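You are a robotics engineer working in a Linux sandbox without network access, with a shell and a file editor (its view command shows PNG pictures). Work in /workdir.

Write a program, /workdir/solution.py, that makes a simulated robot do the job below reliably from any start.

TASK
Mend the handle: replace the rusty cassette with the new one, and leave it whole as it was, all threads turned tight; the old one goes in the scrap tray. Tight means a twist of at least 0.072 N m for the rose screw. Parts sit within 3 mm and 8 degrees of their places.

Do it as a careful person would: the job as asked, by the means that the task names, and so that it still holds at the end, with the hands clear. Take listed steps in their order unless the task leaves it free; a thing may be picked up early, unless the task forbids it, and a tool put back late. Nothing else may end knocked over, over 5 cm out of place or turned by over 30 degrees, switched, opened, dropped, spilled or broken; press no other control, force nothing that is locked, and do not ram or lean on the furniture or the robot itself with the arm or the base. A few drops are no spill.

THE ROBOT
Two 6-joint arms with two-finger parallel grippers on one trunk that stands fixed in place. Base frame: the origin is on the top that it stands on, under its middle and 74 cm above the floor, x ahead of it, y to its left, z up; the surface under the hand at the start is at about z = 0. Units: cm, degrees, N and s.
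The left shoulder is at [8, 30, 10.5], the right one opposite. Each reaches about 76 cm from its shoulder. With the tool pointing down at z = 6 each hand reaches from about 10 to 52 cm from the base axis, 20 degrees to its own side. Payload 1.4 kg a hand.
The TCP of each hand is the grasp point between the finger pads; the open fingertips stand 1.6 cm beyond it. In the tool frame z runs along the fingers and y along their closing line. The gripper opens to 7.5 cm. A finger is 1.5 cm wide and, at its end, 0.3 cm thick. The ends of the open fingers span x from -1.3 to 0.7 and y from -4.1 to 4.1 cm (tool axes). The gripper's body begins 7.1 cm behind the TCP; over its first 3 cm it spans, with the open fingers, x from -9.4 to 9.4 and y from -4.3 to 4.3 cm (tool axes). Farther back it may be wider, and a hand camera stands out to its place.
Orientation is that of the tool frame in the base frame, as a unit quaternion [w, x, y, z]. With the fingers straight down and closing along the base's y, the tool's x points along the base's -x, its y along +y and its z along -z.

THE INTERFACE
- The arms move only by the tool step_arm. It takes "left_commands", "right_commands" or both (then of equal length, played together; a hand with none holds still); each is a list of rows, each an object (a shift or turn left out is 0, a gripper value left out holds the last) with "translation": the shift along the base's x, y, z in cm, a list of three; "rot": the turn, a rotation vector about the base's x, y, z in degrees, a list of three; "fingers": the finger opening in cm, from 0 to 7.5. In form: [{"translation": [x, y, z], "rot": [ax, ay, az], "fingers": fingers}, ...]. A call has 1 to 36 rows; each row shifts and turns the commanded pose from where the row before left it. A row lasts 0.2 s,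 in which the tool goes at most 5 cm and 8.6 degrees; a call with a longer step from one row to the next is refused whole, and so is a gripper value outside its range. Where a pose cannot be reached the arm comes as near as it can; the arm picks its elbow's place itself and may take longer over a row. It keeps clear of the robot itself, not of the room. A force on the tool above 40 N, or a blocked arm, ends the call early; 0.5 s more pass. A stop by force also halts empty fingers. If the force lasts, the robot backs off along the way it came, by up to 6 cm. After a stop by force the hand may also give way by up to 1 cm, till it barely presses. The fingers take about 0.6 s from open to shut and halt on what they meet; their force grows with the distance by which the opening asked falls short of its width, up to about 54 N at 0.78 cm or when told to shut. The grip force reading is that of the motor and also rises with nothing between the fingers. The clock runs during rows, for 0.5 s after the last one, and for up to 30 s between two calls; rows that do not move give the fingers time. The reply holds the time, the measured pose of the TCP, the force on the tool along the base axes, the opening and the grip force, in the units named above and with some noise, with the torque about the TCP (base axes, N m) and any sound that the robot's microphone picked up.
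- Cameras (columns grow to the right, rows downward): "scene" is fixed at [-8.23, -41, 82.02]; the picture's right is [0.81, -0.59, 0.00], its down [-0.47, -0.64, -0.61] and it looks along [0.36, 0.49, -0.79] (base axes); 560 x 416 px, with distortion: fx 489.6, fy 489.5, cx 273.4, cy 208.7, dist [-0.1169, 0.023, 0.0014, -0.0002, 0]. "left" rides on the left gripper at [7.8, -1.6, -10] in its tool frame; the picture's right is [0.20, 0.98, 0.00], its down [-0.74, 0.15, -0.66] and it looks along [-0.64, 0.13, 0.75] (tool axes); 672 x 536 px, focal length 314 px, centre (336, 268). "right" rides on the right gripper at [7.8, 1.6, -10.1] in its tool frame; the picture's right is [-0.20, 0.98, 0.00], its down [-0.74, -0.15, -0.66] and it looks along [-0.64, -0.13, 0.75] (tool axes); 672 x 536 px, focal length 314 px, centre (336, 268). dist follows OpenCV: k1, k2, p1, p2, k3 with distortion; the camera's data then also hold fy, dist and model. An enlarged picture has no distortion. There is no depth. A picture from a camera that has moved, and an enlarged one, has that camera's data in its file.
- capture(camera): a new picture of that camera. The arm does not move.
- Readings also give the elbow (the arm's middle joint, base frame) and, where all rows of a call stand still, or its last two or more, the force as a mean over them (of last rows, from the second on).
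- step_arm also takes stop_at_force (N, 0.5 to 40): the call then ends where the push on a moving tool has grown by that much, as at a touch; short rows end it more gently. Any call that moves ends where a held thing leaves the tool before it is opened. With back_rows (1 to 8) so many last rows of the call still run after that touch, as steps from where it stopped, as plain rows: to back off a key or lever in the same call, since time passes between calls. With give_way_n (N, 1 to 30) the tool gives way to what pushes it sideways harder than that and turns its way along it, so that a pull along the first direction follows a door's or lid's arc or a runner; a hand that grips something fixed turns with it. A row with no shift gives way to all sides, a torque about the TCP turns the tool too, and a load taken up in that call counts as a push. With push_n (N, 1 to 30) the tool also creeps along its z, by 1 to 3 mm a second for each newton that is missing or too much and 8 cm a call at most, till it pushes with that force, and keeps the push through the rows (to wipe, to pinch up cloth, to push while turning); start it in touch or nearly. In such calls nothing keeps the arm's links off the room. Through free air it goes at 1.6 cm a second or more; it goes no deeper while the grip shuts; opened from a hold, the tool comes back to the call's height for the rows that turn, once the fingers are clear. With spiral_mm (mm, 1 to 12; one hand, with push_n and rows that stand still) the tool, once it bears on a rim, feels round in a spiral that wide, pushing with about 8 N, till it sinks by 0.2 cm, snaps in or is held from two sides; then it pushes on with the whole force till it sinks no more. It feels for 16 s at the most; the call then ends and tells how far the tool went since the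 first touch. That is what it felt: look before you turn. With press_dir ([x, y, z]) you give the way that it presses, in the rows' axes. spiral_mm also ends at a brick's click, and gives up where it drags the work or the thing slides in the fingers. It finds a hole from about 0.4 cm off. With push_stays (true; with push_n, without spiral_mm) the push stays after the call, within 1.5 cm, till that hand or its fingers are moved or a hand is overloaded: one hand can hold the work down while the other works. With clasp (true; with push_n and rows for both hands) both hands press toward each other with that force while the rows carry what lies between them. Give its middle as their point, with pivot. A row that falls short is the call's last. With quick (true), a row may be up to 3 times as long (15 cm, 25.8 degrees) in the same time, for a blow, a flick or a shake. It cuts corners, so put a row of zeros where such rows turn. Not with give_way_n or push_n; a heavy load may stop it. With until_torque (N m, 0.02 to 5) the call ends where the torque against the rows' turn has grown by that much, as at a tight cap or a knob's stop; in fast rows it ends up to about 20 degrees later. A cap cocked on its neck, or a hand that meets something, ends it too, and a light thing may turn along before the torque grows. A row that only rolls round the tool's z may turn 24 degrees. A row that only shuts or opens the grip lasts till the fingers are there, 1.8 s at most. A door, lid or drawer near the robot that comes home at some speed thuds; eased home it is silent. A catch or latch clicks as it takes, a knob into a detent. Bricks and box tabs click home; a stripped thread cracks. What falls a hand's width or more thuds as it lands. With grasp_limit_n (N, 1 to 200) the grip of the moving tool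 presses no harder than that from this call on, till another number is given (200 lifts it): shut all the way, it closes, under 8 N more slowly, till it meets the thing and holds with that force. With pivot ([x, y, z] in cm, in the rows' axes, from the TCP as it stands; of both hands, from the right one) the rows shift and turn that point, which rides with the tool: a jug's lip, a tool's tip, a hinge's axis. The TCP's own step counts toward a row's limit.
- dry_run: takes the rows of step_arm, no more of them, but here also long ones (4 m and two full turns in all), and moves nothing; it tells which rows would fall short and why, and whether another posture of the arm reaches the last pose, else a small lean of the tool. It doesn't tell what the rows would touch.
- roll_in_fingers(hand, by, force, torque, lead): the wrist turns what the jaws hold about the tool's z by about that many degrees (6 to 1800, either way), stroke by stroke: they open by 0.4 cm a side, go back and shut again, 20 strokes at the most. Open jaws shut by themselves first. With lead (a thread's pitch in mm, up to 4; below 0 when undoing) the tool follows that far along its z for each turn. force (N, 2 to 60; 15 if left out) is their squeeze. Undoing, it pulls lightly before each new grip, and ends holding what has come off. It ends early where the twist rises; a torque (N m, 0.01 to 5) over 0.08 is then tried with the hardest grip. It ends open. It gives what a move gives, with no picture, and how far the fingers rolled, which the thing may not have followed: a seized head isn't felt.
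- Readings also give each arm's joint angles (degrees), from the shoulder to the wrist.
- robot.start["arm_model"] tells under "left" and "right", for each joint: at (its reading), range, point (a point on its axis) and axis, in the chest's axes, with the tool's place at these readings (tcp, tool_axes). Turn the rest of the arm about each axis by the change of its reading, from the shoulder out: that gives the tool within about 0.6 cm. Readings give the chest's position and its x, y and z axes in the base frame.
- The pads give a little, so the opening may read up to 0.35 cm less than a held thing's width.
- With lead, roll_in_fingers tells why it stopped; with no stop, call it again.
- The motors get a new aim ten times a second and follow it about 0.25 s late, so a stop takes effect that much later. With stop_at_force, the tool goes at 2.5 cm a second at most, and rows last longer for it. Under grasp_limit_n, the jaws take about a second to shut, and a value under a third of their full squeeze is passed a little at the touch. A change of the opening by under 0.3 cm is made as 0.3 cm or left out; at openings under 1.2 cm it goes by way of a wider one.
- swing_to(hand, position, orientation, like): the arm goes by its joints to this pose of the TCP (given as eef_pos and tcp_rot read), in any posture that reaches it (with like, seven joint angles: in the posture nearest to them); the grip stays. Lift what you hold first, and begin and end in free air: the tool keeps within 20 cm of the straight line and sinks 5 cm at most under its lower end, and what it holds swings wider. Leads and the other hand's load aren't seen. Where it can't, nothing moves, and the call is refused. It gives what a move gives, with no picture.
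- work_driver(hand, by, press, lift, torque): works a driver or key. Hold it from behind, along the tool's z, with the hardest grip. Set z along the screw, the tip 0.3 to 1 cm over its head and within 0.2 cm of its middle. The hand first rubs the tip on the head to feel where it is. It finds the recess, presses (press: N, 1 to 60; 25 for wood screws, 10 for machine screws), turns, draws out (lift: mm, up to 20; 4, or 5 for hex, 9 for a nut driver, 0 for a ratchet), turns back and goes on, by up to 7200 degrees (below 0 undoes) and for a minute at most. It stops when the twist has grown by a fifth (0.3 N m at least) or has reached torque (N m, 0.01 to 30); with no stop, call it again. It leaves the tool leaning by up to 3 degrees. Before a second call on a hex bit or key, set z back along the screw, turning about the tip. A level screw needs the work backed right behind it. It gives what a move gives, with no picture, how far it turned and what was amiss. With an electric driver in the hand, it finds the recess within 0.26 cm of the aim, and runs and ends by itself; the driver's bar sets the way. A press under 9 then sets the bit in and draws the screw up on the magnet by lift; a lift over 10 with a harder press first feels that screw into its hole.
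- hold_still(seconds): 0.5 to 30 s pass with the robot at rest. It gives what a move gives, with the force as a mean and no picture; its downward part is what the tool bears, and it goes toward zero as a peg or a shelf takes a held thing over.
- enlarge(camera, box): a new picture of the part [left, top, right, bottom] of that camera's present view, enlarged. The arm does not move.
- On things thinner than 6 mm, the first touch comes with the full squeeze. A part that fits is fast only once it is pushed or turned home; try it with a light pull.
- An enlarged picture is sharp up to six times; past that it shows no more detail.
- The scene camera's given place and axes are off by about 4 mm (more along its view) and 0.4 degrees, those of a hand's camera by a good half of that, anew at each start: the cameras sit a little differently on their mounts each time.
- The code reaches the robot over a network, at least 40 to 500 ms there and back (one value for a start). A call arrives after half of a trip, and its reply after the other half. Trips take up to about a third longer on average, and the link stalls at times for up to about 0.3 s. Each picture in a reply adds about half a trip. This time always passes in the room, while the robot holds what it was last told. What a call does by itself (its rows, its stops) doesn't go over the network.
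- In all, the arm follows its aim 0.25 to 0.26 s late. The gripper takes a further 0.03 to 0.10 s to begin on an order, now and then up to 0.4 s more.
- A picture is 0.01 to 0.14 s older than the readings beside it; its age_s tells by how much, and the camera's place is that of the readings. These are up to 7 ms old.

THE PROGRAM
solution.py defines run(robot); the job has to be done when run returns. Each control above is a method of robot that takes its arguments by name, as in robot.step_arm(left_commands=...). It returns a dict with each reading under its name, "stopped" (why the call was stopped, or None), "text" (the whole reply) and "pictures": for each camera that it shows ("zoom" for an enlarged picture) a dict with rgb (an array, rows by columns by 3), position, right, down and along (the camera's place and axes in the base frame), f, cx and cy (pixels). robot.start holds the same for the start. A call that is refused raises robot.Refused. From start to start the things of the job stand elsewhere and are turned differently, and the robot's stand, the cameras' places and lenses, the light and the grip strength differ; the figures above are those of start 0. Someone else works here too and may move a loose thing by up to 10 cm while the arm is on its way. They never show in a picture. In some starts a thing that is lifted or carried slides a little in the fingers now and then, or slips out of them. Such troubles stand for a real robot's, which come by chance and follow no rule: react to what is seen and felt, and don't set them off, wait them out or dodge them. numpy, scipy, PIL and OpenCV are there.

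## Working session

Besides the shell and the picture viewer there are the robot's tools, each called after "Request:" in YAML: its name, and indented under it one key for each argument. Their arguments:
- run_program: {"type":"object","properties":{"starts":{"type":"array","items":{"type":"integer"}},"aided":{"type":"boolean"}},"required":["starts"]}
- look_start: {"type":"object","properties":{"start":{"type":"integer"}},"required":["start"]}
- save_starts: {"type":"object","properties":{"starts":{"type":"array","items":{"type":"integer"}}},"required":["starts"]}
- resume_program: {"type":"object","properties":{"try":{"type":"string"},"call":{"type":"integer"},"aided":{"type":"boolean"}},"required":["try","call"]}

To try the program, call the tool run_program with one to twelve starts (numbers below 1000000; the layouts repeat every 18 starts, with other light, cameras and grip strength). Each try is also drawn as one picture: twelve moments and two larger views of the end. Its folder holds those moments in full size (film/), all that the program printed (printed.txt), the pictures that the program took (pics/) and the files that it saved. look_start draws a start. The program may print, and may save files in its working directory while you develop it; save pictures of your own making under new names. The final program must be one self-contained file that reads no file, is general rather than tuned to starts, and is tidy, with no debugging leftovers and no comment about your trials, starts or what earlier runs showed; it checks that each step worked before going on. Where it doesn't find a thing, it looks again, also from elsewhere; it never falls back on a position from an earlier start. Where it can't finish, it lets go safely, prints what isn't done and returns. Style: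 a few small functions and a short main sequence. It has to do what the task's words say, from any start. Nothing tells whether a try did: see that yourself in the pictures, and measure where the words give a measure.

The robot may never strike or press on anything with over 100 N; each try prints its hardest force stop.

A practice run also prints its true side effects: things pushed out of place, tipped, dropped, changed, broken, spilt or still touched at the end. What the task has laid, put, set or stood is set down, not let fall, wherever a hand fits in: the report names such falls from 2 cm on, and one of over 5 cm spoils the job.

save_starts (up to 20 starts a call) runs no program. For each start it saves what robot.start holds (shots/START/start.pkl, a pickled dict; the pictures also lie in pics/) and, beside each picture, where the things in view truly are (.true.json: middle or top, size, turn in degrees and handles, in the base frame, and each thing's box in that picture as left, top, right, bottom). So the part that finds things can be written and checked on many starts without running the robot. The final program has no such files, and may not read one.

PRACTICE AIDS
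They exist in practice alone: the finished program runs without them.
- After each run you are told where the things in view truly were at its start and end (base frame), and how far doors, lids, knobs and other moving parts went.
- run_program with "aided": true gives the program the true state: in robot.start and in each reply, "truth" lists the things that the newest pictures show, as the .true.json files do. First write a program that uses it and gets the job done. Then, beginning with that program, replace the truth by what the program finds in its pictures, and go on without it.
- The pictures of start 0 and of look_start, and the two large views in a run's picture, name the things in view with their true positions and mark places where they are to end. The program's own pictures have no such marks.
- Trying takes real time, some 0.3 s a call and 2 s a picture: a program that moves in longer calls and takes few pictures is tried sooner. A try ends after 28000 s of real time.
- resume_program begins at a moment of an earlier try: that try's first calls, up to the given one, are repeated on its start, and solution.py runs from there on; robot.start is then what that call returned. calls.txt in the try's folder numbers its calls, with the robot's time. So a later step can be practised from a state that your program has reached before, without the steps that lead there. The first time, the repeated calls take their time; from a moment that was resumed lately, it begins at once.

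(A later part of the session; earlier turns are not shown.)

```bash
cd /workdir; cat src/4_job.py
```

```text
# ---------------------------------------------------------------- the things

# Table, door, latch, tabs, screw stand and spindle.
FIXED = [(np.eye(4), *solid) for solid in [
    (0, 0, 0, 0, 200, -.4), (-7, 7, -6, 15, 0, DOOR_TOP - .4), (-1.5, 1.5, -7.6, -6, 0, 3), (-9.4, 9.4, 3, 6, 0, 1),
    (7.5, 14.5, -15.5, -12.5, .3, 1.9), (-.4, .4, -.4, .4, 0, SPINDLE_TOP)]]
FINGER = np.array([[x, thick * side, z] for z, thick, back, front in [
    (1.6, .35, -.6, .6), (.4, .6, -1.5, .7), (-1, 1.1, -2.8, 1), (-2.5, 1.8, -4, 1.5), (-4, 2.5, -5, 2)]
    for x in np.linspace(back, front, 5) for side in (0, 1)])
BODY = grid(np.linspace(-4.5, 9.4, 15), np.linspace(-4.3, 4.3, 9), [-7.1])
CAMERA = np.array([7.8, 0, -10])
NARROW, WIDE = 1.45, 3      # openings round a screw: between strokes, and at first
ABOVE_SCREW = PLATE_TOP + 1.3   # the fingertips' height between two strokes
SLIPS = [pose([0, 0, out]) @ about(np.array([0, 0, 1.2]), [0, tip, 0])   # how a part may have moved in the fingers
         for out in (0, .4, .8, 1.2) for tip in (0, -6, 6, -12, 12, -20, 20)]
SPINDLE_PLAY = .035         # of the plate, each way
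HEAD = .87                  # a screw head's width
PUSH = .4                   # aimed so far beyond its play, the plate lies against the spindle
PLAY_OPEN = 1.4             # the fingers come round a part with so much to spare


def near(A, B, period, within=.3):
    """Whether two poses are the same, to so much on the spindle and twice that elsewhere."""
    return (norm((A - B)[:3, 3]) < within * (1 if on_spindle(B) else 3)
            and abs(wrap(yaw_of(A) - yaw_of(B), period)) < (8 if on_spindle(B) else 16))


def hand_points(opening):
    finger = FINGER + [0, opening / 2, 0]
    return np.r_[finger, finger * [1, -1, 1], BODY]


def clear(points, solids, margin=.25):
    return not any(((outside(apply(inv(T), points), *box) < radius + margin) & (points[:, 2] < top + .05)).any()
                   for T, *box, radius, top in solids)


def way_out(T):
    """How far a part at T has to go straight up to be free."""
    return SPINDLE_TOP + .4 - T[2, 3] if on_spindle(T) else 3


def grasp(part, yaw, lean):
    """The tool's pose in the part's frame."""
    return pose([0, 0, part.tip + .55 * np.sin(np.radians(lean))], down(yaw, lean)) @ pose([0, 0, -TIP])


def spots(places, z, yaws=range(0, 360, 30)):
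    return [flat(x, y, z, yaw) for x, y in places for yaw in yaws]


def corners():
    """Places on the door's corners where the plate's screws hang free on both sides."""
    inward = np.sign(DOOR.mean(0) - DOOR)
    return [flat(*(corner + .56 * way), heading(way) + turn) for corner, way in zip(DOOR, inward) for turn in (0, 180)]


def hanging(view, T):
    """How far each screw in the plate at T hangs from where it is lifted out of its thread."""
    return np.array(screw_heads(view, T, TIGHT_TOP - DOOR_TOP - 1))[:, :2] + SPINDLE_PLAY


def fit_of(offsets):
    """The plate's yaw that brings its screws over their threads, and what is left, in shares of what they bear."""
    x, y = offsets[0] - offsets[1]
    yaw = np.degrees(x / np.ptp(SCREWS))
    return yaw, np.max(abs(np.r_[offsets.mean(0) - SPINDLE_PLAY * abs(yaw) / 6, y, yaw]) / [.045, .045, .045, 4])


def retried(work):
    """Lets work on a screw begin anew from above when it fails."""
    def tries(job, *args):
        for _ in range(3):
            try:
                return work(job, *args)
            except Failed as trouble:
                print(f"A screw: {trouble}.")
                job.hand.grip(max(job.hand.width, NARROW))
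                job.hand.rise(11)
        raise Failed("a screw could not be turned")
    return tries


# ---------------------------------------------------------------- the work

class Job:
    def __init__(self, robot):
        self.robot = robot
        self.hands = [Hand(robot, side) for side in ("left", "right")]
        self.hand = self.hands[1]   # the one at work
        self.load = None        # the part that it was last to move
        self.held = None        # that part's pose in the tool's frame while it is held
        *self.parts, self.tray = handle_parts()
        self.lever, self.cover, self.plate, self.rusty, self.new = self.parts
        for part in self.parts[:4]:
            part.T = part.mounted()[0]
        self.origin = None      # of the door's frame
        self.sighted = None     # the yaw at a screw for which the hand's errors are known
        self.tried = []         # poses of the tool that something was in the way of
        self.view = None        # the last close look

    # ---- hands

    def use(self, hand):
        if hand is not self.hand:
            self.hand.stand_aside()
        self.hand = hand

    def use_nearest(self, point):
        if self.held is None:
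            self.use(min(self.hands, key=lambda hand: norm(point - hand.base[:2]) - 8 * (hand is self.hand)))

    def withdraw(self):
        """Sets down what is still held, lets go and takes the hand away."""
        if self.held is not None:
            with suppress(Failed):
                self.park(self.load)
        hand = self.hand
        if self.held is not None:
            hand.move(raised(hand.tool, -hand.tool[2, 3]), speed=.4, stop_at_force=8)
        hand.grip(min(7.5, hand.width + .7))
        with suppress(Failed):
            hand.rise(TRAVEL)
            hand.stand_aside()

    def look_at(self, point, turn=0, short=2):
        """Takes the hand to where its camera looks down on the point."""
        hand = self.hand
        towards = np.r_[min(point[0], 12), point[1]] - hand.base[:2]
        spot = hand.base[:2] + unit(towards) * np.clip(norm(towards) - short, 15, 44)
        hand.travel(pose([*spot, 15], down(heading(towards) + turn, 8)))

    # ---- finding things

    def survey(self):
        """Finds the door, and lets each hand learn its errors by it."""
        scene = View(self.robot.start["pictures"]["scene"])
        self.origin = match_door(scene, grid(np.arange(15, 45, .7), np.arange(-35, 25, .7), [0], [0]))[:3, 3]
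        print("door", self.origin, true_things("rose cover"))  #DEV
        for hand in self.hands:
            hand.origin = self.origin
        for hand in self.hands:
            self.use(hand)
            hand.grip(7.5)
            seen, tips = 0, [side for side in (1, -1) if not hand.sight_tip(side)]
            for turn, short in ((0, 4), (45, 2), (-45, 2), (20, 8), (-20, 0), (0, 10)):
                self.look_at([0, 4.5], turn, short)
                seen += hand.sight_door(first=not seen)
                tips = [side for side in tips if not hand.sight_tip(side)]
                if seen >= 3 and not tips:
                    break
            print("   tips left", tips, hand.error[MOUNT])  #DEV
            if not seen:
                raise Failed(f"the {hand.side} hand does not see the door")

    def close_look(self, part, guesses, reach=1, turn=10):
        """The part's pose near one of the guesses by an enlarged picture, or None."""
        self.view = view = self.hand.zoom(apply(guesses[0], np.concatenate(part.bodies)), reach + .3)
        found = part.measure(view, guesses, reach, turn)
        report(self, part, view, guesses[0], found)  #DEV
        return found if found is not None and found[2, 3] > min(T[2, 3] for T in guesses) - .8 else None

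    def spot(self, part):
        """Looks for the part from where the hand is. Tells whether it was found."""
        view, known = self.hand.look(), part.T is not None
        report(self, part, view, None, None)  #DEV
        guesses = part.likely(view, resting(part, self.origin, yaw_of(part.T) if known else 0))
        if known:
            guesses = [T for T in (part.T, *part.mounted()[:1]) if view.shows(view.project(T[:3, 3]))] + guesses
        for T in guesses:
            T = self.close_look(part, [T], 1.2, 44 if part is self.plate else 90)
            if T is not None and all(other.likeness(view, T) < part.likeness(view, T) + .2
                                     for other in self.parts if abs(other.radius - part.radius) < .2):
                part.T = T
                return True
        return False

    def find(self, part):
        """Looks for the part where it was or seems to be, then all over the table."""
        scene = View(self.robot.capture(camera="scene")["pictures"]["scene"])
        scene.T = pose(-self.origin) @ scene.T
        hints = [T[:2, 3] for T in (part.T, *part.likely(scene, resting(part, self.origin))[:1]) if T is not None]
        table = grid([16, 28, 40], np.arange(-40, 40, 14)) - self.origin[:2]
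        for point in hints + sorted(table, key=lambda point: norm(point - (hints + [0])[0])):
            self.use_nearest(point)
            self.look_at(point)
            self.hand.sight_door()
            if self.spot(part):
                return
        raise Failed(f"the {part.name} cannot be found")

    def locate(self, part):
        T = self.close_look(part, [part.T])
        if T is None:
            raise Failed("it is not where it was")
        part.T = T

    def see_held(self, part):
        """Notes how the part truly sits in the fingers."""
        T = self.close_look(part, [self.hand.tool @ slip @ self.held for slip in SLIPS], .25)
        if T is not None:
            self.held = inv(self.hand.tool) @ T

    # ---- planning

    def others(self, part):
        return [other for other in self.parts if other is not part and other.T is not None]

    def solids(self, part):
        """What stands in the way of a hand that moves the part."""
        pole = (pose(-self.origin), 0, 0, 0, 0, 5.5, 99)
        walls = [] if self.tray.T is None else [(self.tray.T, *box, .1, self.tray.height) for box in (
            (-6, 6, 5, 5), (-6, 6, -5, -5), (6, 6, -5, 5), (-6, -6, -5, 5))]
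        return FIXED + [pole] + walls + [other.solid() for other in self.others(part)]

    def parking(self, part):
        """The free places on the door at which the part can be left."""
        if part is self.lever:
            places = spots([(-5.6, -8), (5.6, -8)], .8, [0])
        elif part is self.plate:
            places = corners()
        else:
            places = spots([(4, 7), (-4, 7), (0, 11.8)], DOOR_TOP, range(0, 360, 30))
        body = part.band(-9, 0, .4)
        for room in (5, 2, 0):  # for the hand that takes the new cassette
            solids = [(other.T, *other.box, other.radius + room * (other is self.new), 99)
                      for other in self.others(part) if not on_spindle(other.T)]
            if free := [place for place in places if clear(apply(place, body), solids, .5)]:
                return free
        raise Failed("there is no room for it")

    def cost(self, hand, tool):
        """The effort of a pose of the tool, which is more where it was tried in vain."""
        return hand.effort(tool) + 6 * sum(norm((tool - tried)[:3, 3]) < 1 and norm(tool[:, 0] - tried[:, 0]) < .4
                                           for tried in self.tried)

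    def usable(self, hand, part, T, G, spare=1):
        """Whether the hand, with the grasp G, can take the part up from T or leave it there."""
        tool = T @ G
        farther = pose(spare * np.r_[unit(tool[:2, 3] - hand.base[:2]), 0]) @ tool
        lift = TRAVEL - tool[2, 3] if part is self.plate and spare > 0 else way_out(T)
        return (clear(apply(tool, hand_points(2 * part.radius + PLAY_OPEN)), self.solids(part), .3 * spare)
                and norm(apply(tool, CAMERA)[:2] - hand.base[:2]) > 9 + spare
                and all(hand.reaches(each, 5 + 4 * spare) for each in (tool, raised(farther, lift))))

    def plans(self, part, T, places):
        """The hands and grasps that can take a part from T to one of the places, the easiest first."""
        for lean in (0, 7, 14, 21, 28):
            ways = [(hand, grasp(part, yaw, lean)) for hand in self.hands for yaw in part.yaws]
            for hand, G in sorted(ways, key=lambda way: self.cost(way[0], T @ way[1]) + min(
                    way[0].effort(place @ way[1]) for place in places)):
                if self.usable(hand, part, T, G) and any(self.usable(hand, part, place, G) for place in places):
                    yield hand, G

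    def stops(self, part, places):
        """The places, and then spots on the door from which a new grip takes the part to one of them."""
        yield places
        for spot in self.parking(part):
            if next(self.plans(part, spot, places), None):
                yield [spot]

    def choose_grasp(self, part, places):
        for goals in self.stops(part, places):
            for way in self.plans(part, part.T, goals):
                return way
        raise Failed("no hand can take it where it has to go")

    def choose_place(self, part, places):
        G = inv(self.held)
        for goals in chain(self.stops(part, places), [self.parking(part)]):
            for place in sorted(goals, key=lambda place: self.cost(self.hand, place @ G)):
                if self.usable(self.hand, part, place, G, spare=0):
                    return place
        raise Failed("the hand cannot put it down anywhere")

    # ---- moving parts

    def bring(self, part, places, within=.3):
        """Takes the part to one of the places(), through whatever happens to it on the way."""
        self.load, self.tried, laid, balks = part, [], False, 0
        for _ in range(10):
            try:
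                if self.held is None:
                    if (laid or part in (self.rusty, self.new)) and any(near(part.T, T, part.period, within) for T in places()):
                        return
                    self.pick(part, places())
                    balks = 0
                if self.held is not None:
                    laid = False
                    self.put(part, self.choose_place(part, places() if balks < 2 else self.parking(part)))
                    laid = True
            except Failed as trouble:
                print(f"The {part.name}: {trouble}.")
                balks += 1
                self.recover(part)
                if isinstance(trouble, Stuck) and part is self.plate:
                    for y in SCREWS:
                        self.undo(y, 2)
        raise Failed(f"the {part.name} could not be moved")

    def park(self, part):
        self.bring(part, lambda: self.parking(part))

    def mount(self, part):
        self.bring(part, part.mounted)

    def mount_plate(self):
        for _ in range(6):
            self.centre_screws()
            try:
                return self.mount(self.plate)
            except Askew as trouble:
                print(f"The plate: {trouble}.")
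                self.park(self.plate)
        raise Failed("the screws do not enter their threads")

    def scrap(self, part):
        def places():
            middle = self.tray.T[:2, 3]
            return spots([middle + .8 * unit(hand.base[:2] - middle) for hand in self.hands], .4)

        self.bring(part, places, .7)

    def holds(self, part):
< truncated lines 325-363 >
...         if hand.move(raised(goal, way_out(part.T)), speed=.8, stop_at_force=force) or not self.holds(part):
                break
        else:
            hand.move(goal, speed=.4, stop_at_force=8)
            self.held = None
            raise Stuck("it does not come off")
        print("   lifted", hand.width, hand.force, (inv(raised(goal, way_out(part.T))) @ hand.tool)[:3, 3])  #DEV
        if not self.holds(part):
            raise Failed("it has slipped out of the fingers")

    def lower(self, goal, slack, beyond=0):
        """Goes down to the goal. A stop on the way may be the joints' friction, so it tries again."""
        for force in (8, 8, 12):
            self.hand.move(raised(goal, -beyond), speed=.4, stop_at_force=force)
            print("   lowered", self.hand.force, (self.hand.tool - goal)[:3, 3], rotvec(self.hand.tool[:3, :3] @ goal[:3, :3].T))  #DEV
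            if (self.hand.tool - goal)[2, 3] < slack:
                return
        self.tried.append(goal)
        raise Failed("something is in the way down")

    def put(self, part, place):
        hand = self.hand
        print("   to", place[:3, 3], round(yaw_of(place)), "yaw", round(yaw_of(place @ inv(self.held))), TRUTH.get("t"), "call", TRUTH.get("n"))  #DEV
        hand.travel(raised(place, way_out(place) + .5) @ inv(self.held))
        hand.sight_door()
        if part is self.rusty and place[2, 3] < DOOR_TOP:
            place = pose(self.tray_shift()) @ place
        self.see_held(part)
        goal = place @ inv(self.held)
        if not self.holds(part) or not self.usable(hand, part, place, inv(self.held), spare=-.5):
            raise Failed("it has slid in the fingers")
        hand.settle(raised(goal, way_out(place) - .1 if on_spindle(place) else 2), .05)
        if part is self.plate and on_spindle(place):
            goal = self.lower_screws(place)
        if part.snaps and on_spindle(place):
            self.snap_home(goal)
        else:
            self.lower(goal, .25 if on_spindle(place) else .8, beyond=.2)
            hand.move(raised(goal, max(0, (hand.tool - goal)[2, 3])))
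        part.T, self.held = place, None
        hand.grip(min(7.5, 2 * part.radius + PLAY_OPEN))
        hand.move(raised(goal, way_out(place)))
        self.locate(part)
        if part is self.plate and on_spindle(place) and not all(self.stands(LOOSE_TOP)):
            raise Askew("a screw has missed its thread")

    def lift_screws(self):
        """Lifts the plate level and in a corner of its play, so that it takes both screws up in a known place."""
        hand = self.hand
        self.see_held(self.plate)
        seen = hand.tool @ self.held
        goal = flat(*seen[:3, 3], 180 * round(yaw_of(seen) / 180)) @ pose([PUSH, PUSH, .22]) @ inv(self.held)
        hand.move(goal)
        hand.turn_to(goal)
        screws(hand, "lift", True)  #DEV
        hand.move(raised(goal, 1.2), speed=.65)

    def lower_screws(self, place):
        """Lowers the plate in the same corner till its screws are in. Gives the tool's goal."""
        hand = self.hand
        self.lower(raised(place, 3) @ inv(self.held), .3)
        for height in (1.9, 1.15):
            self.see_held(self.plate)
            yaw, amiss = fit_of(hanging(self.view, hand.tool @ self.held))
            print("   own", *hanging(self.view, hand.tool @ self.held) - SPINDLE_PLAY, "yaw", round(yaw, 1), "amiss", round(amiss, 2))  #DEV
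            if not amiss < 1.25:
                raise Askew("its screws do not hang right")
            goal = place @ flat(PUSH, PUSH, 0, yaw) @ inv(self.held)
            self.lower(raised(goal, height), .3)
            hand.turn_to(goal)
        self.close_look(self.plate, [hand.tool @ self.held]); dump("last", hand, hand.look(), goal=goal, held=self.held); screws(hand, "drop", True)  #DEV
        hand.move(raised(goal, .18), speed=1)
        dump("down", hand, hand.look(), goal=goal, held=self.held)  #DEV
        return goal

    def tray_shift(self):
        """How far the tray under the hand is from where it was taken to be."""
        expected = self.tray.T
        found = self.close_look(self.tray, [expected])
        if found is not None:
            self.tray.T = found
        elif not self.spot(self.tray):
            self.find(self.tray)
            raise Failed("the tray was not under it")
        if not near(self.tray.T, expected, 180, .7):
            raise Failed("the tray has moved")
        return (self.tray.T - expected)[:3, 3]

    def snap_home(self, goal):
        """Presses harder and harder till the part is heard to snap."""
        hand = self.hand
        hand.heard = ""
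        self.lower(goal, .8, beyond=.2)
        for depth in np.arange(1, 3, .3):
            pressed = hand.move(raised(goal, -depth), speed=.2)
            print("   pressed", hand.force, (hand.tool - goal)[:3, 3], hand.width)  #DEV
            if "snap" in hand.heard or not pressed:
                break
        hand.move(raised(hand.tool, .1))
        if "snap" not in hand.heard:
            raise Failed("it does not snap home")

    # ---- screws

    def centre_screws(self):
        """Sees to it that the screws hang rightly in the parked plate."""
        for _ in range(12):
            self.find(self.plate)
            offsets = hanging(self.view, self.plate.T)
            print("   hang", *offsets, np.round(fit_of(offsets), 2))  #DEV
            if fit_of(offsets)[1] < 1:
                return
            if not np.isnan(offsets).any():
                worse = norm(offsets * [1, 2], axis=1).argmax()
                with suppress(Failed):
                    self.push_screw(worse, offsets[worse])
        raise Failed("the screws do not hang rightly in the plate")

    def push_screw(self, index, offset):
        """With the hand at rest, closes the fingers farther and farther, till one has pushed the head into place."""
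        plate, way = self.plate, -unit(offset)
        spot = [*[0, SCREWS[index]] + .3 * way - SPINDLE_PLAY, plate.height + .17 + TIP]
        ways = [(hand, pose(spot, down(heading(way) + turn))) for hand in self.hands for turn in (90, -90)]
        ways = [(hand, G) for hand, G in ways if hand.reaches(plate.T @ G)
                and clear(apply(plate.T @ G, hand_points(WIDE)), self.solids(plate))]
        if not ways:
            raise Failed("no hand reaches the screw")
        hand, G = min(ways, key=lambda way: way[0].effort(plate.T @ way[1]) - 3 * (way[0] is self.hand))
        self.use(hand)
        hand.travel(raised(plate.T @ G, 2), fingers=WIDE)
        hand.sight_door()
        self.locate(plate)
        hand.settle(flat(*plate.T[:3, 3] + [0, 0, .6], yaw_of(plate.T)) @ G)
        self.locate(plate)
        hand.settle(flat(*plate.T[:3, 3], yaw_of(plate.T)) @ G, .05)
        opening = HEAD + 2 * (.3 + .1)
        for _ in range(8):
            hand.step([{"fingers": opening + more} for more in (1.05, .7, .35, 0)] + [{}, {"fingers": WIDE}, {}])
            self.locate(plate)
            left = -hanging(self.view, plate.T)[index] @ way
            print("   pushed", round(opening, 2), round(left, 3), hanging(self.view, plate.T)[index], (inv(plate.T @ G) @ hand.tool)[:3, 3])  #DEV
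            if not left > .015:
                break
            opening = max(opening - 1.8 * left, HEAD + .1)
        hand.rise(hand.tool[2, 3] + 2)

    def choose_stroke(self, y):
        """Takes the hand that can turn farthest at the screw. Gives the yaws of its stroke to the left."""
        def stroke(hand):
            runs = groupby(range(-88, 89, 8), lambda yaw: hand.reaches(at_screw(y * 1.4, yaw, ABOVE_SCREW)))
            return max((list(run) for reached, run in runs if reached), key=len, default=[])

        self.use(max(self.hands, key=lambda hand: len(stroke(hand)) + 2 * (hand is self.hand)))
        yaws = stroke(self.hand)
        if len(yaws) < 6:
            raise Failed("no hand reaches the screws")
        return steps(yaws[0], yaws[-1])

    def feel_plate(self, y, yaw):
        """Lowers the fingers round the screw. Gives the height at which they touch the plate."""
        hand, self.sighted = self.hand, None
        hand.travel(at_screw(y, yaw, SPINDLE_TOP + 1.5), fingers=WIDE)
        hand.sight_door()
        way = [hand.within_reach(at_screw(y, yaw, z)) for z in (SPINDLE_TOP + .3, 7.6)]
        hand.follow(way, speed=.5, stop_at_force=10)
        hand.settle(way[-1], .05)
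        hand.move(at_screw(y, yaw, PLATE_TOP + .4), speed=.3, stop_at_force=8)
        for force in (4, 4, 6):
            hand.move(at_screw(y, yaw, PLATE_TOP - .5), speed=.1, stop_at_force=force)
            print("   touch", hand.force, hand.tool[:3, 3])  #DEV
            if hand.tool[2, 3] - TIP < PLATE_TOP + .17:
                break
        if abs(hand.tool[2, 3] - TIP - PLATE_TOP) > .3:
            raise Failed("the fingers do not come down round the screw")
        return hand.tool[2, 3] - TIP

    def stroke(self, y, yaws, z, pace=25, **options):
        """Grips the screw with the tips at height z and turns it through the yaws. Tells whether it held it."""
        hand = self.hand
        self.roll_back(y, yaws[0])
        if self.sighted != yaws[0]:
            hand.sight_door()
            hand.settle(at_screw(y, yaws[0], ABOVE_SCREW))
        rows = hand.rows([at_screw(y, yaws[0], z)], .8) + [{}, {"fingers": 0}]
        turn = [at_screw(y, yaw, z) for yaw in yaws[1:]]
        if pace > 8:
            hand.step(rows + hand.rows(turn, turn=pace) + [{}], quick=True)
        elif hand.step(rows + [{}]):
            hand.step(hand.rows(turn, turn=pace) + [{}], **options)
        print("    ", (hand.tool - at_screw(y, 0, z))[:3, 3], round(z, 2), hand.force, hand.twist, hand.width, TRUTH["t"])  #DEV
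        self.sighted = yaws[0] if .55 < hand.width < 1 else None
        return self.sighted is not None

    def roll_back(self, y, yaw):
        """Lets go and turns to the yaw, above the screw and away from the spindle."""
        hand = self.hand
        yaws, goal = steps(wrap(yaw_of(hand.tool) - 90 * np.sign(y)), yaw), at_screw(y, yaw, ABOVE_SCREW)
        rows = [{"fingers": max(hand.width, NARROW)}] + hand.rows([at_screw(y * 1.05, yaws[0], ABOVE_SCREW)]) + [{}]
        rows += hand.rows([at_screw(y * 1.4, yaw, ABOVE_SCREW) for yaw in yaws[1:]], turn=25)
        hand.step(rows + hand.rows([goal]) + [{"fingers": NARROW}], quick=True)
        print("  | back", (hand.tool - goal)[:3, 3], hand.force, end="")  #DEV
        if norm((hand.tool - goal)[:3, 3]) > .2 or abs((inv(goal) @ hand.tool)[1, 3]) > .12:
            hand.settle(goal, .1)

    def spin(self, y, yaws, level, out, turns):
        """Turns a screw that stands out by so many turns. After a missed grip it starts from square on."""
        way, misses = np.sign(yaws[-1] - yaws[0]), 0
        while turns > 0:
            stroke = yaws[np.argmax(abs(yaws) < 52):] if out < .3 or misses else yaws
            if self.stroke(y, stroke, level + np.clip(PITCH * out, 0, .3)):
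                turns, out, misses = turns - np.ptp(stroke) / 360, out + way * np.ptp(stroke) / 360, 0
            elif (misses := misses + 1) > 2:
                raise Failed("the fingers have lost the screw")

    def leave_screw(self, y, yaws):
        self.roll_back(y, square_on(yaws))
        way = [self.hand.within_reach(at_screw(y * 1.4, square_on(yaws), z)) for z in (7, 10)]
        self.hand.follow(way, stop_at_force=15)

    def stands(self, top):
        """For each screw, whether it is seen upright in its hole with its top at that height."""
        self.use_nearest(np.zeros(2))
        self.hand.travel(pose([-2, 0, 13], down(0)))
        self.hand.sight_door()
        view = self.hand.zoom([[0, y, top] for y in SCREWS], 1.5)
        dump("heads", self.hand, view, top=top, plate=np.eye(4))  #DEV
        offsets = screw_heads(view, np.eye(4), top)
        print("HEADS", top, offsets); screws(self.hand, "truly", True)  #DEV
        return [norm(offset) < .12 for offset in offsets]

    @retried
    def undo(self, y, turns=THREAD + 1.4):
        yaws = self.choose_stroke(y)
        print("SCREW", y, self.hand.side, yaws[0], yaws[-1], TRUTH.get("t"), "call", TRUTH.get("n"))  #DEV
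        level = self.feel_plate(y, square_on(yaws))
        self.spin(y, yaws, level, 0, turns)
        self.stroke(y, square_on(yaws, 20) + np.array([5, -20, -20, 20]), level + .35, pace=8)   # into the thread's mouth
        self.leave_screw(y, yaws)

    @retried
    def tighten(self, y):
        """Runs the screw down, and turns on till the fingers slip."""
        yaws = self.choose_stroke(y)[::-1]
        print("SCREW", y, self.hand.side, yaws[0], yaws[-1], TRUTH.get("t"), "call", TRUTH.get("n"))  #DEV
        level = self.feel_plate(y, square_on(yaws))
        self.spin(y, yaws, level, THREAD - .3, THREAD - 1)
        firm, stops = yaws[np.argmax(abs(yaws) < 52):], 0
        for _ in range(int(4 * 360 / np.ptp(firm))):
            held = self.stroke(y, firm, level + .05, pace=8, until_torque=1.6 * TIGHT)
            stops = stops + 1 if held and self.hand.stopped else 0
            if stops == 2:
                break
        else:
            raise Failed("the screw does not get tight")
        self.stroke(y, firm[:4], level + .05, pace=5)
        self.leave_screw(y, yaws)
        if not self.stands(TIGHT_TOP)[SCREWS.index(y)]:
            raise Failed("the screw's head is not down on the plate")


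def square_on(yaws, room=12):
    return np.clip(0, yaws.min() + room, yaws.max() - room)


def steps(a, b):
    return np.linspace(a, b, int(abs(b - a) / 24) + 2)


def at_screw(y, yaw, z):
    """The tool with its tips at height z round a screw. At yaw 0 the fingers' slim side faces the spindle."""
    return pose([0, y, z + TIP], down(90 * np.sign(y) + yaw))


def run(robot):
    robot = Spy(robot)  #DEV
    job = Job(robot)
    STATE["job"] = job  #DEV
    plan = [
        ("find the door", job.survey),
        ("find the new cassette", job.find, job.new),
        ("find the scrap tray", job.find, job.tray),
        ("pull off the lever", job.park, job.lever),
        ("pull off the cover", job.park, job.cover),
        ("undo the first screw", job.undo, SCREWS[0]),
        ("undo the second screw", job.undo, SCREWS[1]),
        ("lift off the plate", job.park, job.plate),
        ("scrap the rusty cassette", job.scrap, job.rusty),
        ("fit the new cassette", job.mount, job.new),
        ("fit the plate", job.mount_plate),
        ("tighten the first screw", job.tighten, SCREWS[0]),
        ("tighten the second screw", job.tighten, SCREWS[1]),
        ("press on the cover", job.mount, job.cover),
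        ("press on the lever", job.mount, job.lever)]
    for done, (_, step, *things) in enumerate(plan):
        try:
            step(*things)
        except (Failed, robot.Refused) as trouble:
            print(f"Not done, as {trouble}: " + ", ".join(name for name, *_ in plan[done:]) + ".")
            break
    job.withdraw()
```

```bash
cd /workdir; sed -n 322,366p src/4_job.py; cat src/3_hand.py
```

```text
        self.bring(part, places, .7)

    def holds(self, part):
        return self.held is not None and abs(self.hand.width - 2 * part.radius) < .5

    def recover(self, part):
        """Comes straight up, and looks for the part unless it is still in the fingers."""
        hand = self.hand
        hand.step([{}] * 4)
        if not self.holds(part):
            self.held = None
            hand.grip(min(7.5, 2 * part.radius + PLAY_OPEN))
        hand.rise(11)
        if self.held is None:
            self.find(part)

    def pick(self, part, places):
        """Takes the part up, unless it turns out to lie otherwise than was planned for."""
        hand, G = self.choose_grasp(part, places)
        print("PLAN", part.name, hand.side, "yaw", round(yaw_of(part.T @ G)), "lean", round(180 - tilt_of(G)), TRUTH.get("t"), "call", TRUTH.get("n"))  #DEV
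        self.use(hand)
        self.tried.append(part.T @ G)
        hand.travel(raised(part.T @ G, way_out(part.T)), fingers=min(7.5, 2 * part.radius + PLAY_OPEN))
        self.tried.pop()
        hand.sight_door()
        expected = part.T
        self.locate(part)
        if not near(part.T, expected, part.period, .4):
            return
        goal = part.T @ G
        hand.settle(raised(goal, min(way_out(part.T), part.height + .3)), .12)
        self.lower(goal, .45)
        hand.settle(goal)
        hand.grip(0)
        print("   gripped", hand.width, hand.force, (inv(goal) @ hand.tool)[:3, 3])  #DEV
        self.held = inv(G)
        if not self.holds(part):
            raise Failed("it is not between the fingers")
        if part is self.plate and on_spindle(part.T):
            self.lift_screws()
        for force in (40, 40) if part.snaps else (15, 25):
            if hand.move(raised(goal, way_out(part.T)), speed=.8, stop_at_force=force) or not self.holds(part):
                break
        else:
            hand.move(goal, speed=.4, stop_at_force=8)
# ---------------------------------------------------------------- the arms

JOINTS = [0, 1, 3, 4, 5, 6]
# How far the readings may be off: joints, camera mount, base, sag and wrist, which last, and the
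# play of the tool's pose, which changes with the posture.
DOUBT = np.r_[1, .7, 1.2, 3, 3, 4, [.17] * 3, [.2] * 3, 1.5, 1.5, .7, .5, [.3] * 3, [.06] * 3, [.2] * 3]
MOUNT, PLAY = slice(6, 12), slice(19, 25)
TRAVEL = 13.6               # at this height of the TCP, hand and load clear everything


class Hand:
    """One arm, which learns from its camera how far its readings are from the truth."""

    def __init__(self, robot, side):
        self.robot, self.side = robot, side
        model, chest = robot.start["arm_model"][side], np.array(robot.start["chest position"])
        self.axis, self.point, self.zero, self.range = (
            np.array(model[key])[JOINTS] for key in ("axis", "point", "at", "range"))
        self.point = self.point + chest
        axes = Rotation.from_matrix(np.transpose(model["tool_axes"])).as_matrix()
        self.rest = pose(model["tcp"] + chest, axes)
        self.origin = np.zeros(3)
        self.error, self.cov, self.learnt_at = np.zeros(len(DOUBT)), np.diag(DOUBT ** 2), np.zeros(6)
        self.heard = ""
        self.take(robot.start)
        self.aim = self.read
        self.wide = self.view(robot.start["pictures"][side])

    def take(self, reply):
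        w, x, y, z = reply[self.side + "_tcp_rot"]
        self.read = pose(reply[self.side + "_eef_pos"], Rotation.from_quat([x, y, z, w]).as_matrix())
        self.q = np.array(reply[self.side + "_joint angles"])[JOINTS]
        self.width = reply[self.side + "_grip_width"]
        self.force = np.array(reply.get(self.side + "_mean force", reply[self.side + "_force"]))
        self.twist = reply[self.side + "_moment"][2]
        self.heard += str(reply.get("heard", ""))
        self.stopped = reply.get("stopped")
        self.reply = reply  #DEV

    def chain(self, q):
        """The tool's pose at these joint angles, and each joint's axis and place."""
        T, axes, points = np.eye(4), [], []
        for axis, point, turn in zip(self.axis, self.point, q - self.zero):
            axes.append(T[:3, :3] @ axis)
            points.append(apply(T, point))
            T = T @ about(point, axis * turn)
        return T @ self.rest, np.array(axes), np.array(points)

    def joints(self, read):
        """The joint angles for a pose, or None."""
        q, azimuth = self.zero.copy(), heading(read[:3, 3] - self.point[0])
        q[0], q[5] = azimuth * self.axis[0, 2], wrap(yaw_of(read) - azimuth) * self.axis[5, 2]
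        for _ in range(12):
            T, axes, points = self.chain(q)
            miss = np.r_[read[:3, 3] - T[:3, 3], rotvec(read[:3, :3] @ T[:3, :3].T)]
            if abs(miss).max() < .01:
                return q
            J = np.r_[np.radians(np.cross(axes, T[:3, 3] - points)).T, axes.T]
            step = np.linalg.solve(J.T @ J + 1e-6 * np.eye(6), J.T @ miss)
            q = q + step * min(1, 25 / abs(step).max())
        return None

    def fading(self, q):
        keep = np.ones(len(DOUBT))
        keep[PLAY] = np.exp(-norm((q - self.learnt_at) * [1, 1, 1, 1, 1, .2]) / 15)
        return keep

    def true(self, read, q, error=None):
        """Where the tool truly is when it reads so."""
        e = self.error * self.fading(q) if error is None else error
        _, axes, points = self.chain(q)
        turns = e[:6].copy()
        turns[1] += e[15] * (norm(points[3, :2] - points[0, :2]) / 35 - 1)
        T = pose(e[12:15] - self.origin)
        for axis, point, turn in zip(axes, points, turns):
            T = T @ about(point, axis * turn)
        T = T @ pose(e[16:19] @ [axes[4], np.cross(axes[5], axes[4]), axes[5]]) @ read
        return pose(T[:3, 3] + e[19:22], rot(e[22:25]) @ T[:3, :3])

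    @property
    def tool(self):
        return self.true(self.read, self.q)

    @property
    def base(self):
        return self.point[0] - self.origin

    def order(self, goal):
        """The reading at which the tool truly is at the goal, and its joint angles or None."""
        read, q = pose(self.origin) @ goal, self.q
        for _ in range(2):
            read = read @ inv(self.true(read, q)) @ goal
            q = self.joints(read)
            if q is None:
                return read, None
        return read @ inv(self.true(read, q)) @ goal, q

    def reaches(self, goal, roll=6):
        """Whether the arm gets there with a bent elbow, short of its joints' ends and with so much roll to spare."""
        q = self.order(goal)[1]
        return q is not None and q[2] > 20 and np.all(abs(q - self.range.mean(1)) < np.ptp(self.range, axis=1) / 2 - [2, 2, 2, 2, 2, roll])

    def effort(self, goal):
        """Grows with the reach and with the wrist's roll."""
        out = goal[:2, 3] - self.base[:2]
        return norm(out) / 2 + abs(wrap(yaw_of(goal) - heading(out))) / 15

    def within_reach(self, goal):
        """The goal, leant outward as far as the arm needs that."""
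        x, y = unit(goal[:2, 3] - self.base[:2])
        for lean in range(0, 46, 3):
            leant = about(goal[:3, 3], [lean * y, -lean * x, 0]) @ goal
            if self.reaches(leant, roll=0):
                return leant
        raise Failed(f"the {self.side} hand cannot reach {goal[:3, 3].round(1)}")

    def hover(self, T, height):
        return self.within_reach(raised(T, height - T[2, 3]))

    # ---- moving

    def step(self, rows, **options):
        """Plays rows while the other hand holds its pose. Tells whether they ran to the end."""
        for i in range(0, len(rows), 36):
            commands = {side + "_commands": [{}] * len(rows[i:i + 36]) for side in ("left", "right")}
            commands[self.side + "_commands"] = rows[i:i + 36]
            reply = self.robot.step_arm(**commands, **options)
            self.take(reply)
            if self.stopped or "out of reach" in reply["text"]:
                print("   stop:", (reply["stopped"] or reply["text"].split("out of reach")[1].split("\n")[0])[:200 - 120 * bool(self.stopped)], self.tool[:3, 3])  #DEV
                self.aim = self.read
                return False
        return True

    def rows(self, goals, speed=2.5, turn=8.4):
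        """The rows that lead straight from goal to goal."""
        rows = []
        for goal in goals:
            read = self.order(goal)[0]
            rows += rows_between(self.aim, read, speed, turn)
            self.aim = read
        return rows

    def follow(self, goals, speed=2.5, **options):
        return self.step(self.rows(goals, speed) + [{}], **options)

    def travel(self, goal, fingers=None):
        """Up, across and down to the goal, leaning outward wherever the arm needs that."""
        goals = [self.within_reach(goal)]
        if norm((goal - self.tool)[:2, 3]) > 1.5 or abs(wrap(yaw_of(goal) - yaw_of(self.tool))) > 20:
            height = max(TRAVEL, goal[2, 3])
            a, b = (self.order(self.hover(T, height))[1] for T in (self.tool, goal))
            way = np.linspace(a, b, int(abs(b - a).max() / 24) + 2)
            goals = [self.hover(self.true(self.chain(q)[0], q), height) for q in way] + goals
        rows = self.rows(goals, 3)
        if fingers is not None:
            rows[len(rows) // 2]["fingers"] = fingers
        if not self.step(rows + [{}]):
            raise Failed(f"the {self.side} hand was stopped on its way")

    def move(self, goal, **options):
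        return self.follow([goal], **options)

    def settle(self, goal, within=.07):
        """In free air: takes out what the soft joints have left of the way to the goal."""
        read = self.order(goal)[0]
        rows = rows_between(self.aim, read)
        self.aim = read
        if norm(rows[0]["translation"]) > .03 or norm(rows[0]["rot"]) > .2:
            self.step(rows + [{}])
        for gain in (.9, .7, .6):
            shift, turn = read[:3, 3] - self.read[:3, 3], rotvec(read[:3, :3] @ self.read[:3, :3].T)
            if norm(shift) < within and norm(turn) < .7:
                break
            self.step(rows_between(pose(), nudge(gain * np.r_[shift, turn])) + [{}])

    def rise(self, height):
        self.move(self.hover(self.tool, max(height, self.tool[2, 3])), speed=.8)

    def stand_aside(self):
        """Folds the arm to its own side, where it is out of the other's way."""
        self.travel(flat(*self.base[:2], 0, 40 * np.sign(self.point[0, 1])) @ pose([24, 0, 15], down(0)), fingers=7.5)

    def grip(self, opening):
        self.step([{"fingers": opening}, {}, {}])

    # ---- seeing

    def view(self, picture):
        view = View(picture)
        view.mount = inv(self.read) @ view.T
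        view.T = self.camera(view)
        return view

    def camera(self, view):
        return self.tool @ view.mount @ nudge(self.error[MOUNT])

    def look(self):
        self.wide = self.view(self.robot.capture(camera=self.side)["pictures"][self.side])
        return self.wide

    def zoom(self, points, margin):
        """An enlarged picture of the points and so many cm round them."""
        wide, points = self.wide, np.reshape(points, (-1, 3))
        wide.T = self.camera(wide)
        pixels = np.clip(wide.project(points), 0, wide.size)
        span = np.ptp(pixels, axis=0) + 2 * margin * wide.scale(points.mean(0))
        half = wide.size / 2 * np.clip(max(span / wide.size), 1 / 6, .9)
        middle = np.clip((pixels.min(0) + pixels.max(0)) / 2, half, wide.size - half)
        box = [int(round(edge)) for edge in np.r_[middle - half, middle + half]]
        return self.view(self.robot.enlarge(camera=self.side, box=box)["pictures"]["zoom"])

    def learn(self, view, misfit):
        """Kalman update of the arm's errors by misfit(tool, camera), unless that is implausible."""
        keep = self.fading(self.q)
        root = np.linalg.cholesky(self.cov * np.outer(keep, keep) + np.diag(DOUBT ** 2 * (1 - keep ** 2) + 1e-10))

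        def residuals(z):
            error = self.error * keep + root @ z
            tool = self.true(self.read, self.q, error)
            return np.r_[misfit(tool, tool @ view.mount @ nudge(error[MOUNT])), z]

        fit = least_squares(residuals, np.zeros(len(DOUBT)), method="lm", ftol=1e-3)
        self.cost = fit.cost  #DEV
        if fit.cost > 14:
            return False
        self.error, self.learnt_at = self.error * keep + root @ fit.x, self.q
        self.cov = root @ inv(fit.jac.T @ fit.jac) @ root.T
        view.T = self.camera(view)
        return True

    def sight_door(self, first=False):
        """Corrects the arm's errors by the door's edges. Tells whether enough of them were seen."""
        view = self.look()
        before = self.tool  #DEV
        if first:
            view.T = inv(match_door(view, grid(*[np.arange(-5, 5, .5)] * 2, [0], [-8, -4, 0, 4, 8]))) @ view.T
        edges = door_edges(view, 24 if first else 10)
        for kept in [edges] + [edges[:i] + edges[i + 1:] for i in range(len(edges))]:
            if len(kept) >= (3 if first else 2) and self.learn(view, lambda _, camera: edge_misfit(camera, kept)):
                print("   door", self.side, len(kept), "of", len(edges), round(self.cost, 1), self.tool[:3, 3] - before[:3, 3], rotvec(self.tool[:3, :3] @ before[:3, :3].T))  #DEV
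                return True
        print("   door NOT SEEN", self.side, len(edges)); dump("nodoor", self, view)  #DEV
        return False

    def turn_to(self, goal):
        """Under a sideways load, which the readings do not show: turns the tool as the goal, by the door's edges."""
        def residuals(x):
            camera = pose(x[:3]) @ about(tool[:3, 3], x[3:]) @ view.T
            return np.r_[edge_misfit(camera, edges) if edges else [], x / [.1, .1, .1, .4, .4, .4]]

        for _ in range(6):
            view, tool = self.look(), self.tool
            edges = door_edges(view, 10)
            bend = least_squares(residuals, np.zeros(6), loss="soft_l1").x
            turn = rotvec(goal[:3, :3] @ tool[:3, :3].T) - bend[3:]
            print("   turn", len(edges), "read", (tool - goal)[:3, 3], "bend", bend, "turn", turn, self.force); self.turn = turn  #DEV
            if norm(turn[:2]) < .22 and abs(turn[2]) < .5:
                break
            self.step(rows_between(pose(), nudge(np.r_[0, 0, 0, turn])) + [{}])

    def sight_tip(self, side):
        """Corrects the camera's place on the hand by one fingertip."""
        corner = np.array([.57, side * (self.width / 2 + .15), TIP])
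        view = self.zoom(apply(self.tool, corner), 0)
        pixel = fingertip(view)
        dump("tip", self, view)  #DEV
        return pixel is not None and self.learn(
            view, lambda tool, camera: (view.project(apply(tool, corner), camera) - pixel) / 2.5)


def rows_between(a, b, longest=4.5, widest=8.4):
    shift, turn = b[:3, 3] - a[:3, 3], rotvec(b[:3, :3] @ a[:3, :3].T)
    count = int(max(norm(shift) / longest, norm(turn) / widest)) + 1
    return [{"translation": (shift / count).tolist(), "rot": (turn / count).tolist()} for _ in range(count)]
```

```bash
cd /workdir; cat x10.py; cat ins4.py; cat src/dev.py src/dev_end.py; cat build.sh
```

```text
_m = Job.mount_plate
_h = hanging
def mount_plate(job):
    global hanging
    rng = np.random.default_rng(int(job.robot.start["left_eef_pos"][0] * 1000 + job.origin[1] * 77) % 1000)
    fake = rng.uniform(-1, 1, (2, 2)) * [.2, .07] - SPINDLE_PLAY
    print("FAKE", *fake)
    hanging = lambda view, T: _h(view, T) + fake
    try: job.centre_screws()
    except Failed as e: print("The fake", e)
    hanging = _h
    print("REAL")
    _m(job)
    job.park(job.plate); _m(job)
Job.mount_plate = mount_plate
import sys,glob,re
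for d in sorted(glob.glob(f'runs/{sys.argv[1]}_*')):
    print(d[5:]); own=turn=drop='';n=0
    for l in open(d+'/log.txt'):
        if l.startswith('   own'): own=re.sub(r'\s+',' ',l[7:-1])
        if l.startswith('   turn'): turn=re.sub(r'\s+',' ',re.search(r'turn (\[.*?\])',l)[1])
        if l.startswith('truly') and own:
            t=eval(l[15:l.rindex(')]')+2]); s=t[2:]
            r='ok' if len(s)==2 and all(x[1]==0 and x[2]==3.3 for x in s) else ' '.join(f'{x[1]}/{x[2]}@{x[0][0]},{x[0][1]}' for x in s if x[1] or x[2]!=3.3)+(' LOST' if len(s)<2 else '')
            print('  ',own,turn,'->',r); own=''
            if len(s)<2 or max(x[1] for x in s)>60: break
import pickle, copy, time
np.set_printoptions(precision=2, suppress=True, linewidth=200)
import builtins
def print(*a, **k):
    if "OFFLINE" in globals(): return builtins.print(*a, **k)
    with open("log.txt", "a") as f: builtins.print(*a, **k, file=f)
    if a and str(a[0]).startswith(("The ", "A screw", "Not done", "RESULT")): builtins.print(*a, **k)
DUMPS = [0]
TRUTH = {}
def dump(name, hand, view, **more):
    DUMPS[0] += 1
    v = dict(view.__dict__); v["log"] = cv2.imencode(".png", np.rint(np.exp(view.log) - 8).clip(0, 255).astype(np.uint8))[1]
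    v = {k: x for k, x in v.items() if k in ("T", "f", "centre", "size", "log", "mount")}
    pickle.dump(dict(view=v, tool=hand.tool, side=hand.side, width=hand.width, origin=hand.origin, error=hand.error, truth=TRUTH.get("now"), **more), open(f"d{DUMPS[0]:03d}_{name}.pkl", "wb"))
class Spy:
    def __init__(s, robot): s.r = robot; s.start = pickle.load(open(f'/workdir/runs/{RESUME[0]}/start.pkl', 'rb')) if RESUME else robot.start; pickle.dump(dict(s.start), open('start.pkl', 'wb')); s.Refused = robot.Refused; s.n = 0; TRUTH["start"] = robot.start.get("truth")
    def __getattr__(s, name):
        def call(**k):
            r = getattr(s.r, name)(**k); s.n += 1
            if "truth" in r and r.get("pictures"): TRUTH["now"] = r["truth"]; TRUTH.setdefault("last", {t["name"]: t for t in TRUTH["start"] or []}).update({t["name"]: t for t in r["truth"]})
            if r.get("heard"): print("   HEARD", r["heard"], "at", r.get("time_s"))
            if "time_s" in r: TRUTH["t"] = r["time_s"]
            TRUTH["n"] = s.n
            return r
        return call
def true_things(word):
    return [(t["centre"], t["yaw"], t.get("tilt")) for t in TRUTH.get("now") or [] if word in t["name"] and "centre" in t]
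STATE = {}
NAMES = {"lever": "door lever", "cover": "rose cover", "plate": "rose plate", "tray": "scrap tray"}
def spindle():
    c = [t for t in TRUTH["start"] if t["name"] == "rose cover"][0]["centre"]
    return np.array([c[0], c[1], 0])
def true_pose(name, truth=None):
    for t in truth or TRUTH.get("now") or []:
        if t["name"] == NAMES.get(name, name) and "centre" in t:
            T = flat(*(np.r_[t["centre"][:2], t["foot_top_z"][0]] - spindle()), t["yaw"] + (0 if name == "tray" else 90))
            return T @ pose([0, -4.93, 0]) if name == "lever" else T
EXPERIMENT = None
RESUME = None   # (run folder, step)
def _checkpoints():
    depth, count = [0], [0]
    def wrap_(f):
        def g(job, *a, **k):
            if depth[0]: return f(job, *a, **k)
            count[0] += 1
            if RESUME and count[0] == 1:
                wides = {h.side: h.wide for h in job.hands}
                s = pickle.load(open(f"/workdir/runs/{RESUME[0]}/step{RESUME[1]:02d}.pkl", "rb"))
                for h, d in zip(job.hands, s["hands"]): h.__dict__.update(d)
                for p, T in zip(job.parts + [job.tray], s["parts"]): p.T = T
                job.__dict__.update(s["job"]); job.hand = None if s["hand"] is None else job.hands[s["hand"]]
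                TRUTH.update(s["truth"]); job.robot.n = TRUTH["n"]
                for h in job.hands: h.wide = wides[h.side]
            if RESUME and count[0] < RESUME[1]: return
            pickle.dump(dict(hands=[{k: v for k, v in h.__dict__.items() if k not in ("robot", "reply")} | {"wide": None} for h in job.hands], parts=[p.T for p in job.parts + [job.tray]], truth=TRUTH,
                job={k: v for k, v in job.__dict__.items() if k in ("origin", "held")}, hand=None if job.hand is None else job.hands.index(job.hand)), open(f"step{count[0]:02d}.pkl", "wb"))
            print(f"=== STEP {count[0]} {getattr(f, 'n', f.__name__)} after call {TRUTH.get('n')} t {TRUTH.get('t')}")
            depth[0] += 1
            if RESUME and count[0] > RESUME[-1]: raise SystemError
            try: return (EXPERIMENT or f)(job, *a, **k)
            finally: depth[0] -= 1
        return g
    for n in ("survey", "find", "bring", "undo", "tighten", "mount_plate"): setattr(Job, n, wrap_(getattr(Job, n)))
def report(job, part, view, T, found):
    true = true_pose(part.name) if TRUTH.get("start") else None
    dump("wide" if T is None else "held" if job.held is not None and part is not job.tray else "locate", job.hand, view, part=part.name, T=T, found=found, true=true)
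    if T is None: return
    show = lambda A: None if A is None else f"{A[:3, 3]} {yaw_of(A):.0f}"
    print("   see", part.name, show(T), "->", None if found is None else f"{(found - T)[:3, 3]} {rotvec(found[:3, :3] @ T[:3, :3].T).round(1)}", np.round(getattr(part, "share", 0), 2),
          "| err", None if found is None or true is None else f"{(found - true)[:3, 3].round(1)} {wrap(yaw_of(found) - yaw_of(true), part.period):.0f}", true_things(NAMES.get(part.name, part.name)) if found is None else "")
def screws(hand, note, pic=False):
    if not TRUTH.get("start"): return
    hand.zoom([0, 0, 5.5], 3.5)
    S = spindle()
    print(f"{note:14s}", [((np.array(t["centre"]) - S).round(2).tolist(), t["tilt"], t["foot_top_z"][0]) + ((t["yaw"],) if "screw" not in t["name"] or pic else ()) for t in TRUTH["now"] if t["name"] in ("rose screw", "rose plate", "new cassette")], hand.force)
_checkpoints()
_run = run
def run(robot):
    try: _run(robot); print("RESULT ended", TRUTH["t"])
    except Failed as e: print("RESULT failed", e, TRUTH["t"])
    except Exception as e:
        import traceback
        print(traceback.format_exc()); print("RESULT CRASH", repr(e)[:100], TRUTH.get("t"))
if [ "$1" = final ]; then cat src/[1-4]_*.py | grep -v '#DEV$' > solution.py; else cat src/[1-4]_*.py src/dev.py $@ src/dev_end.py > solution.py; fi
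python3 -m py_compile solution.py
```

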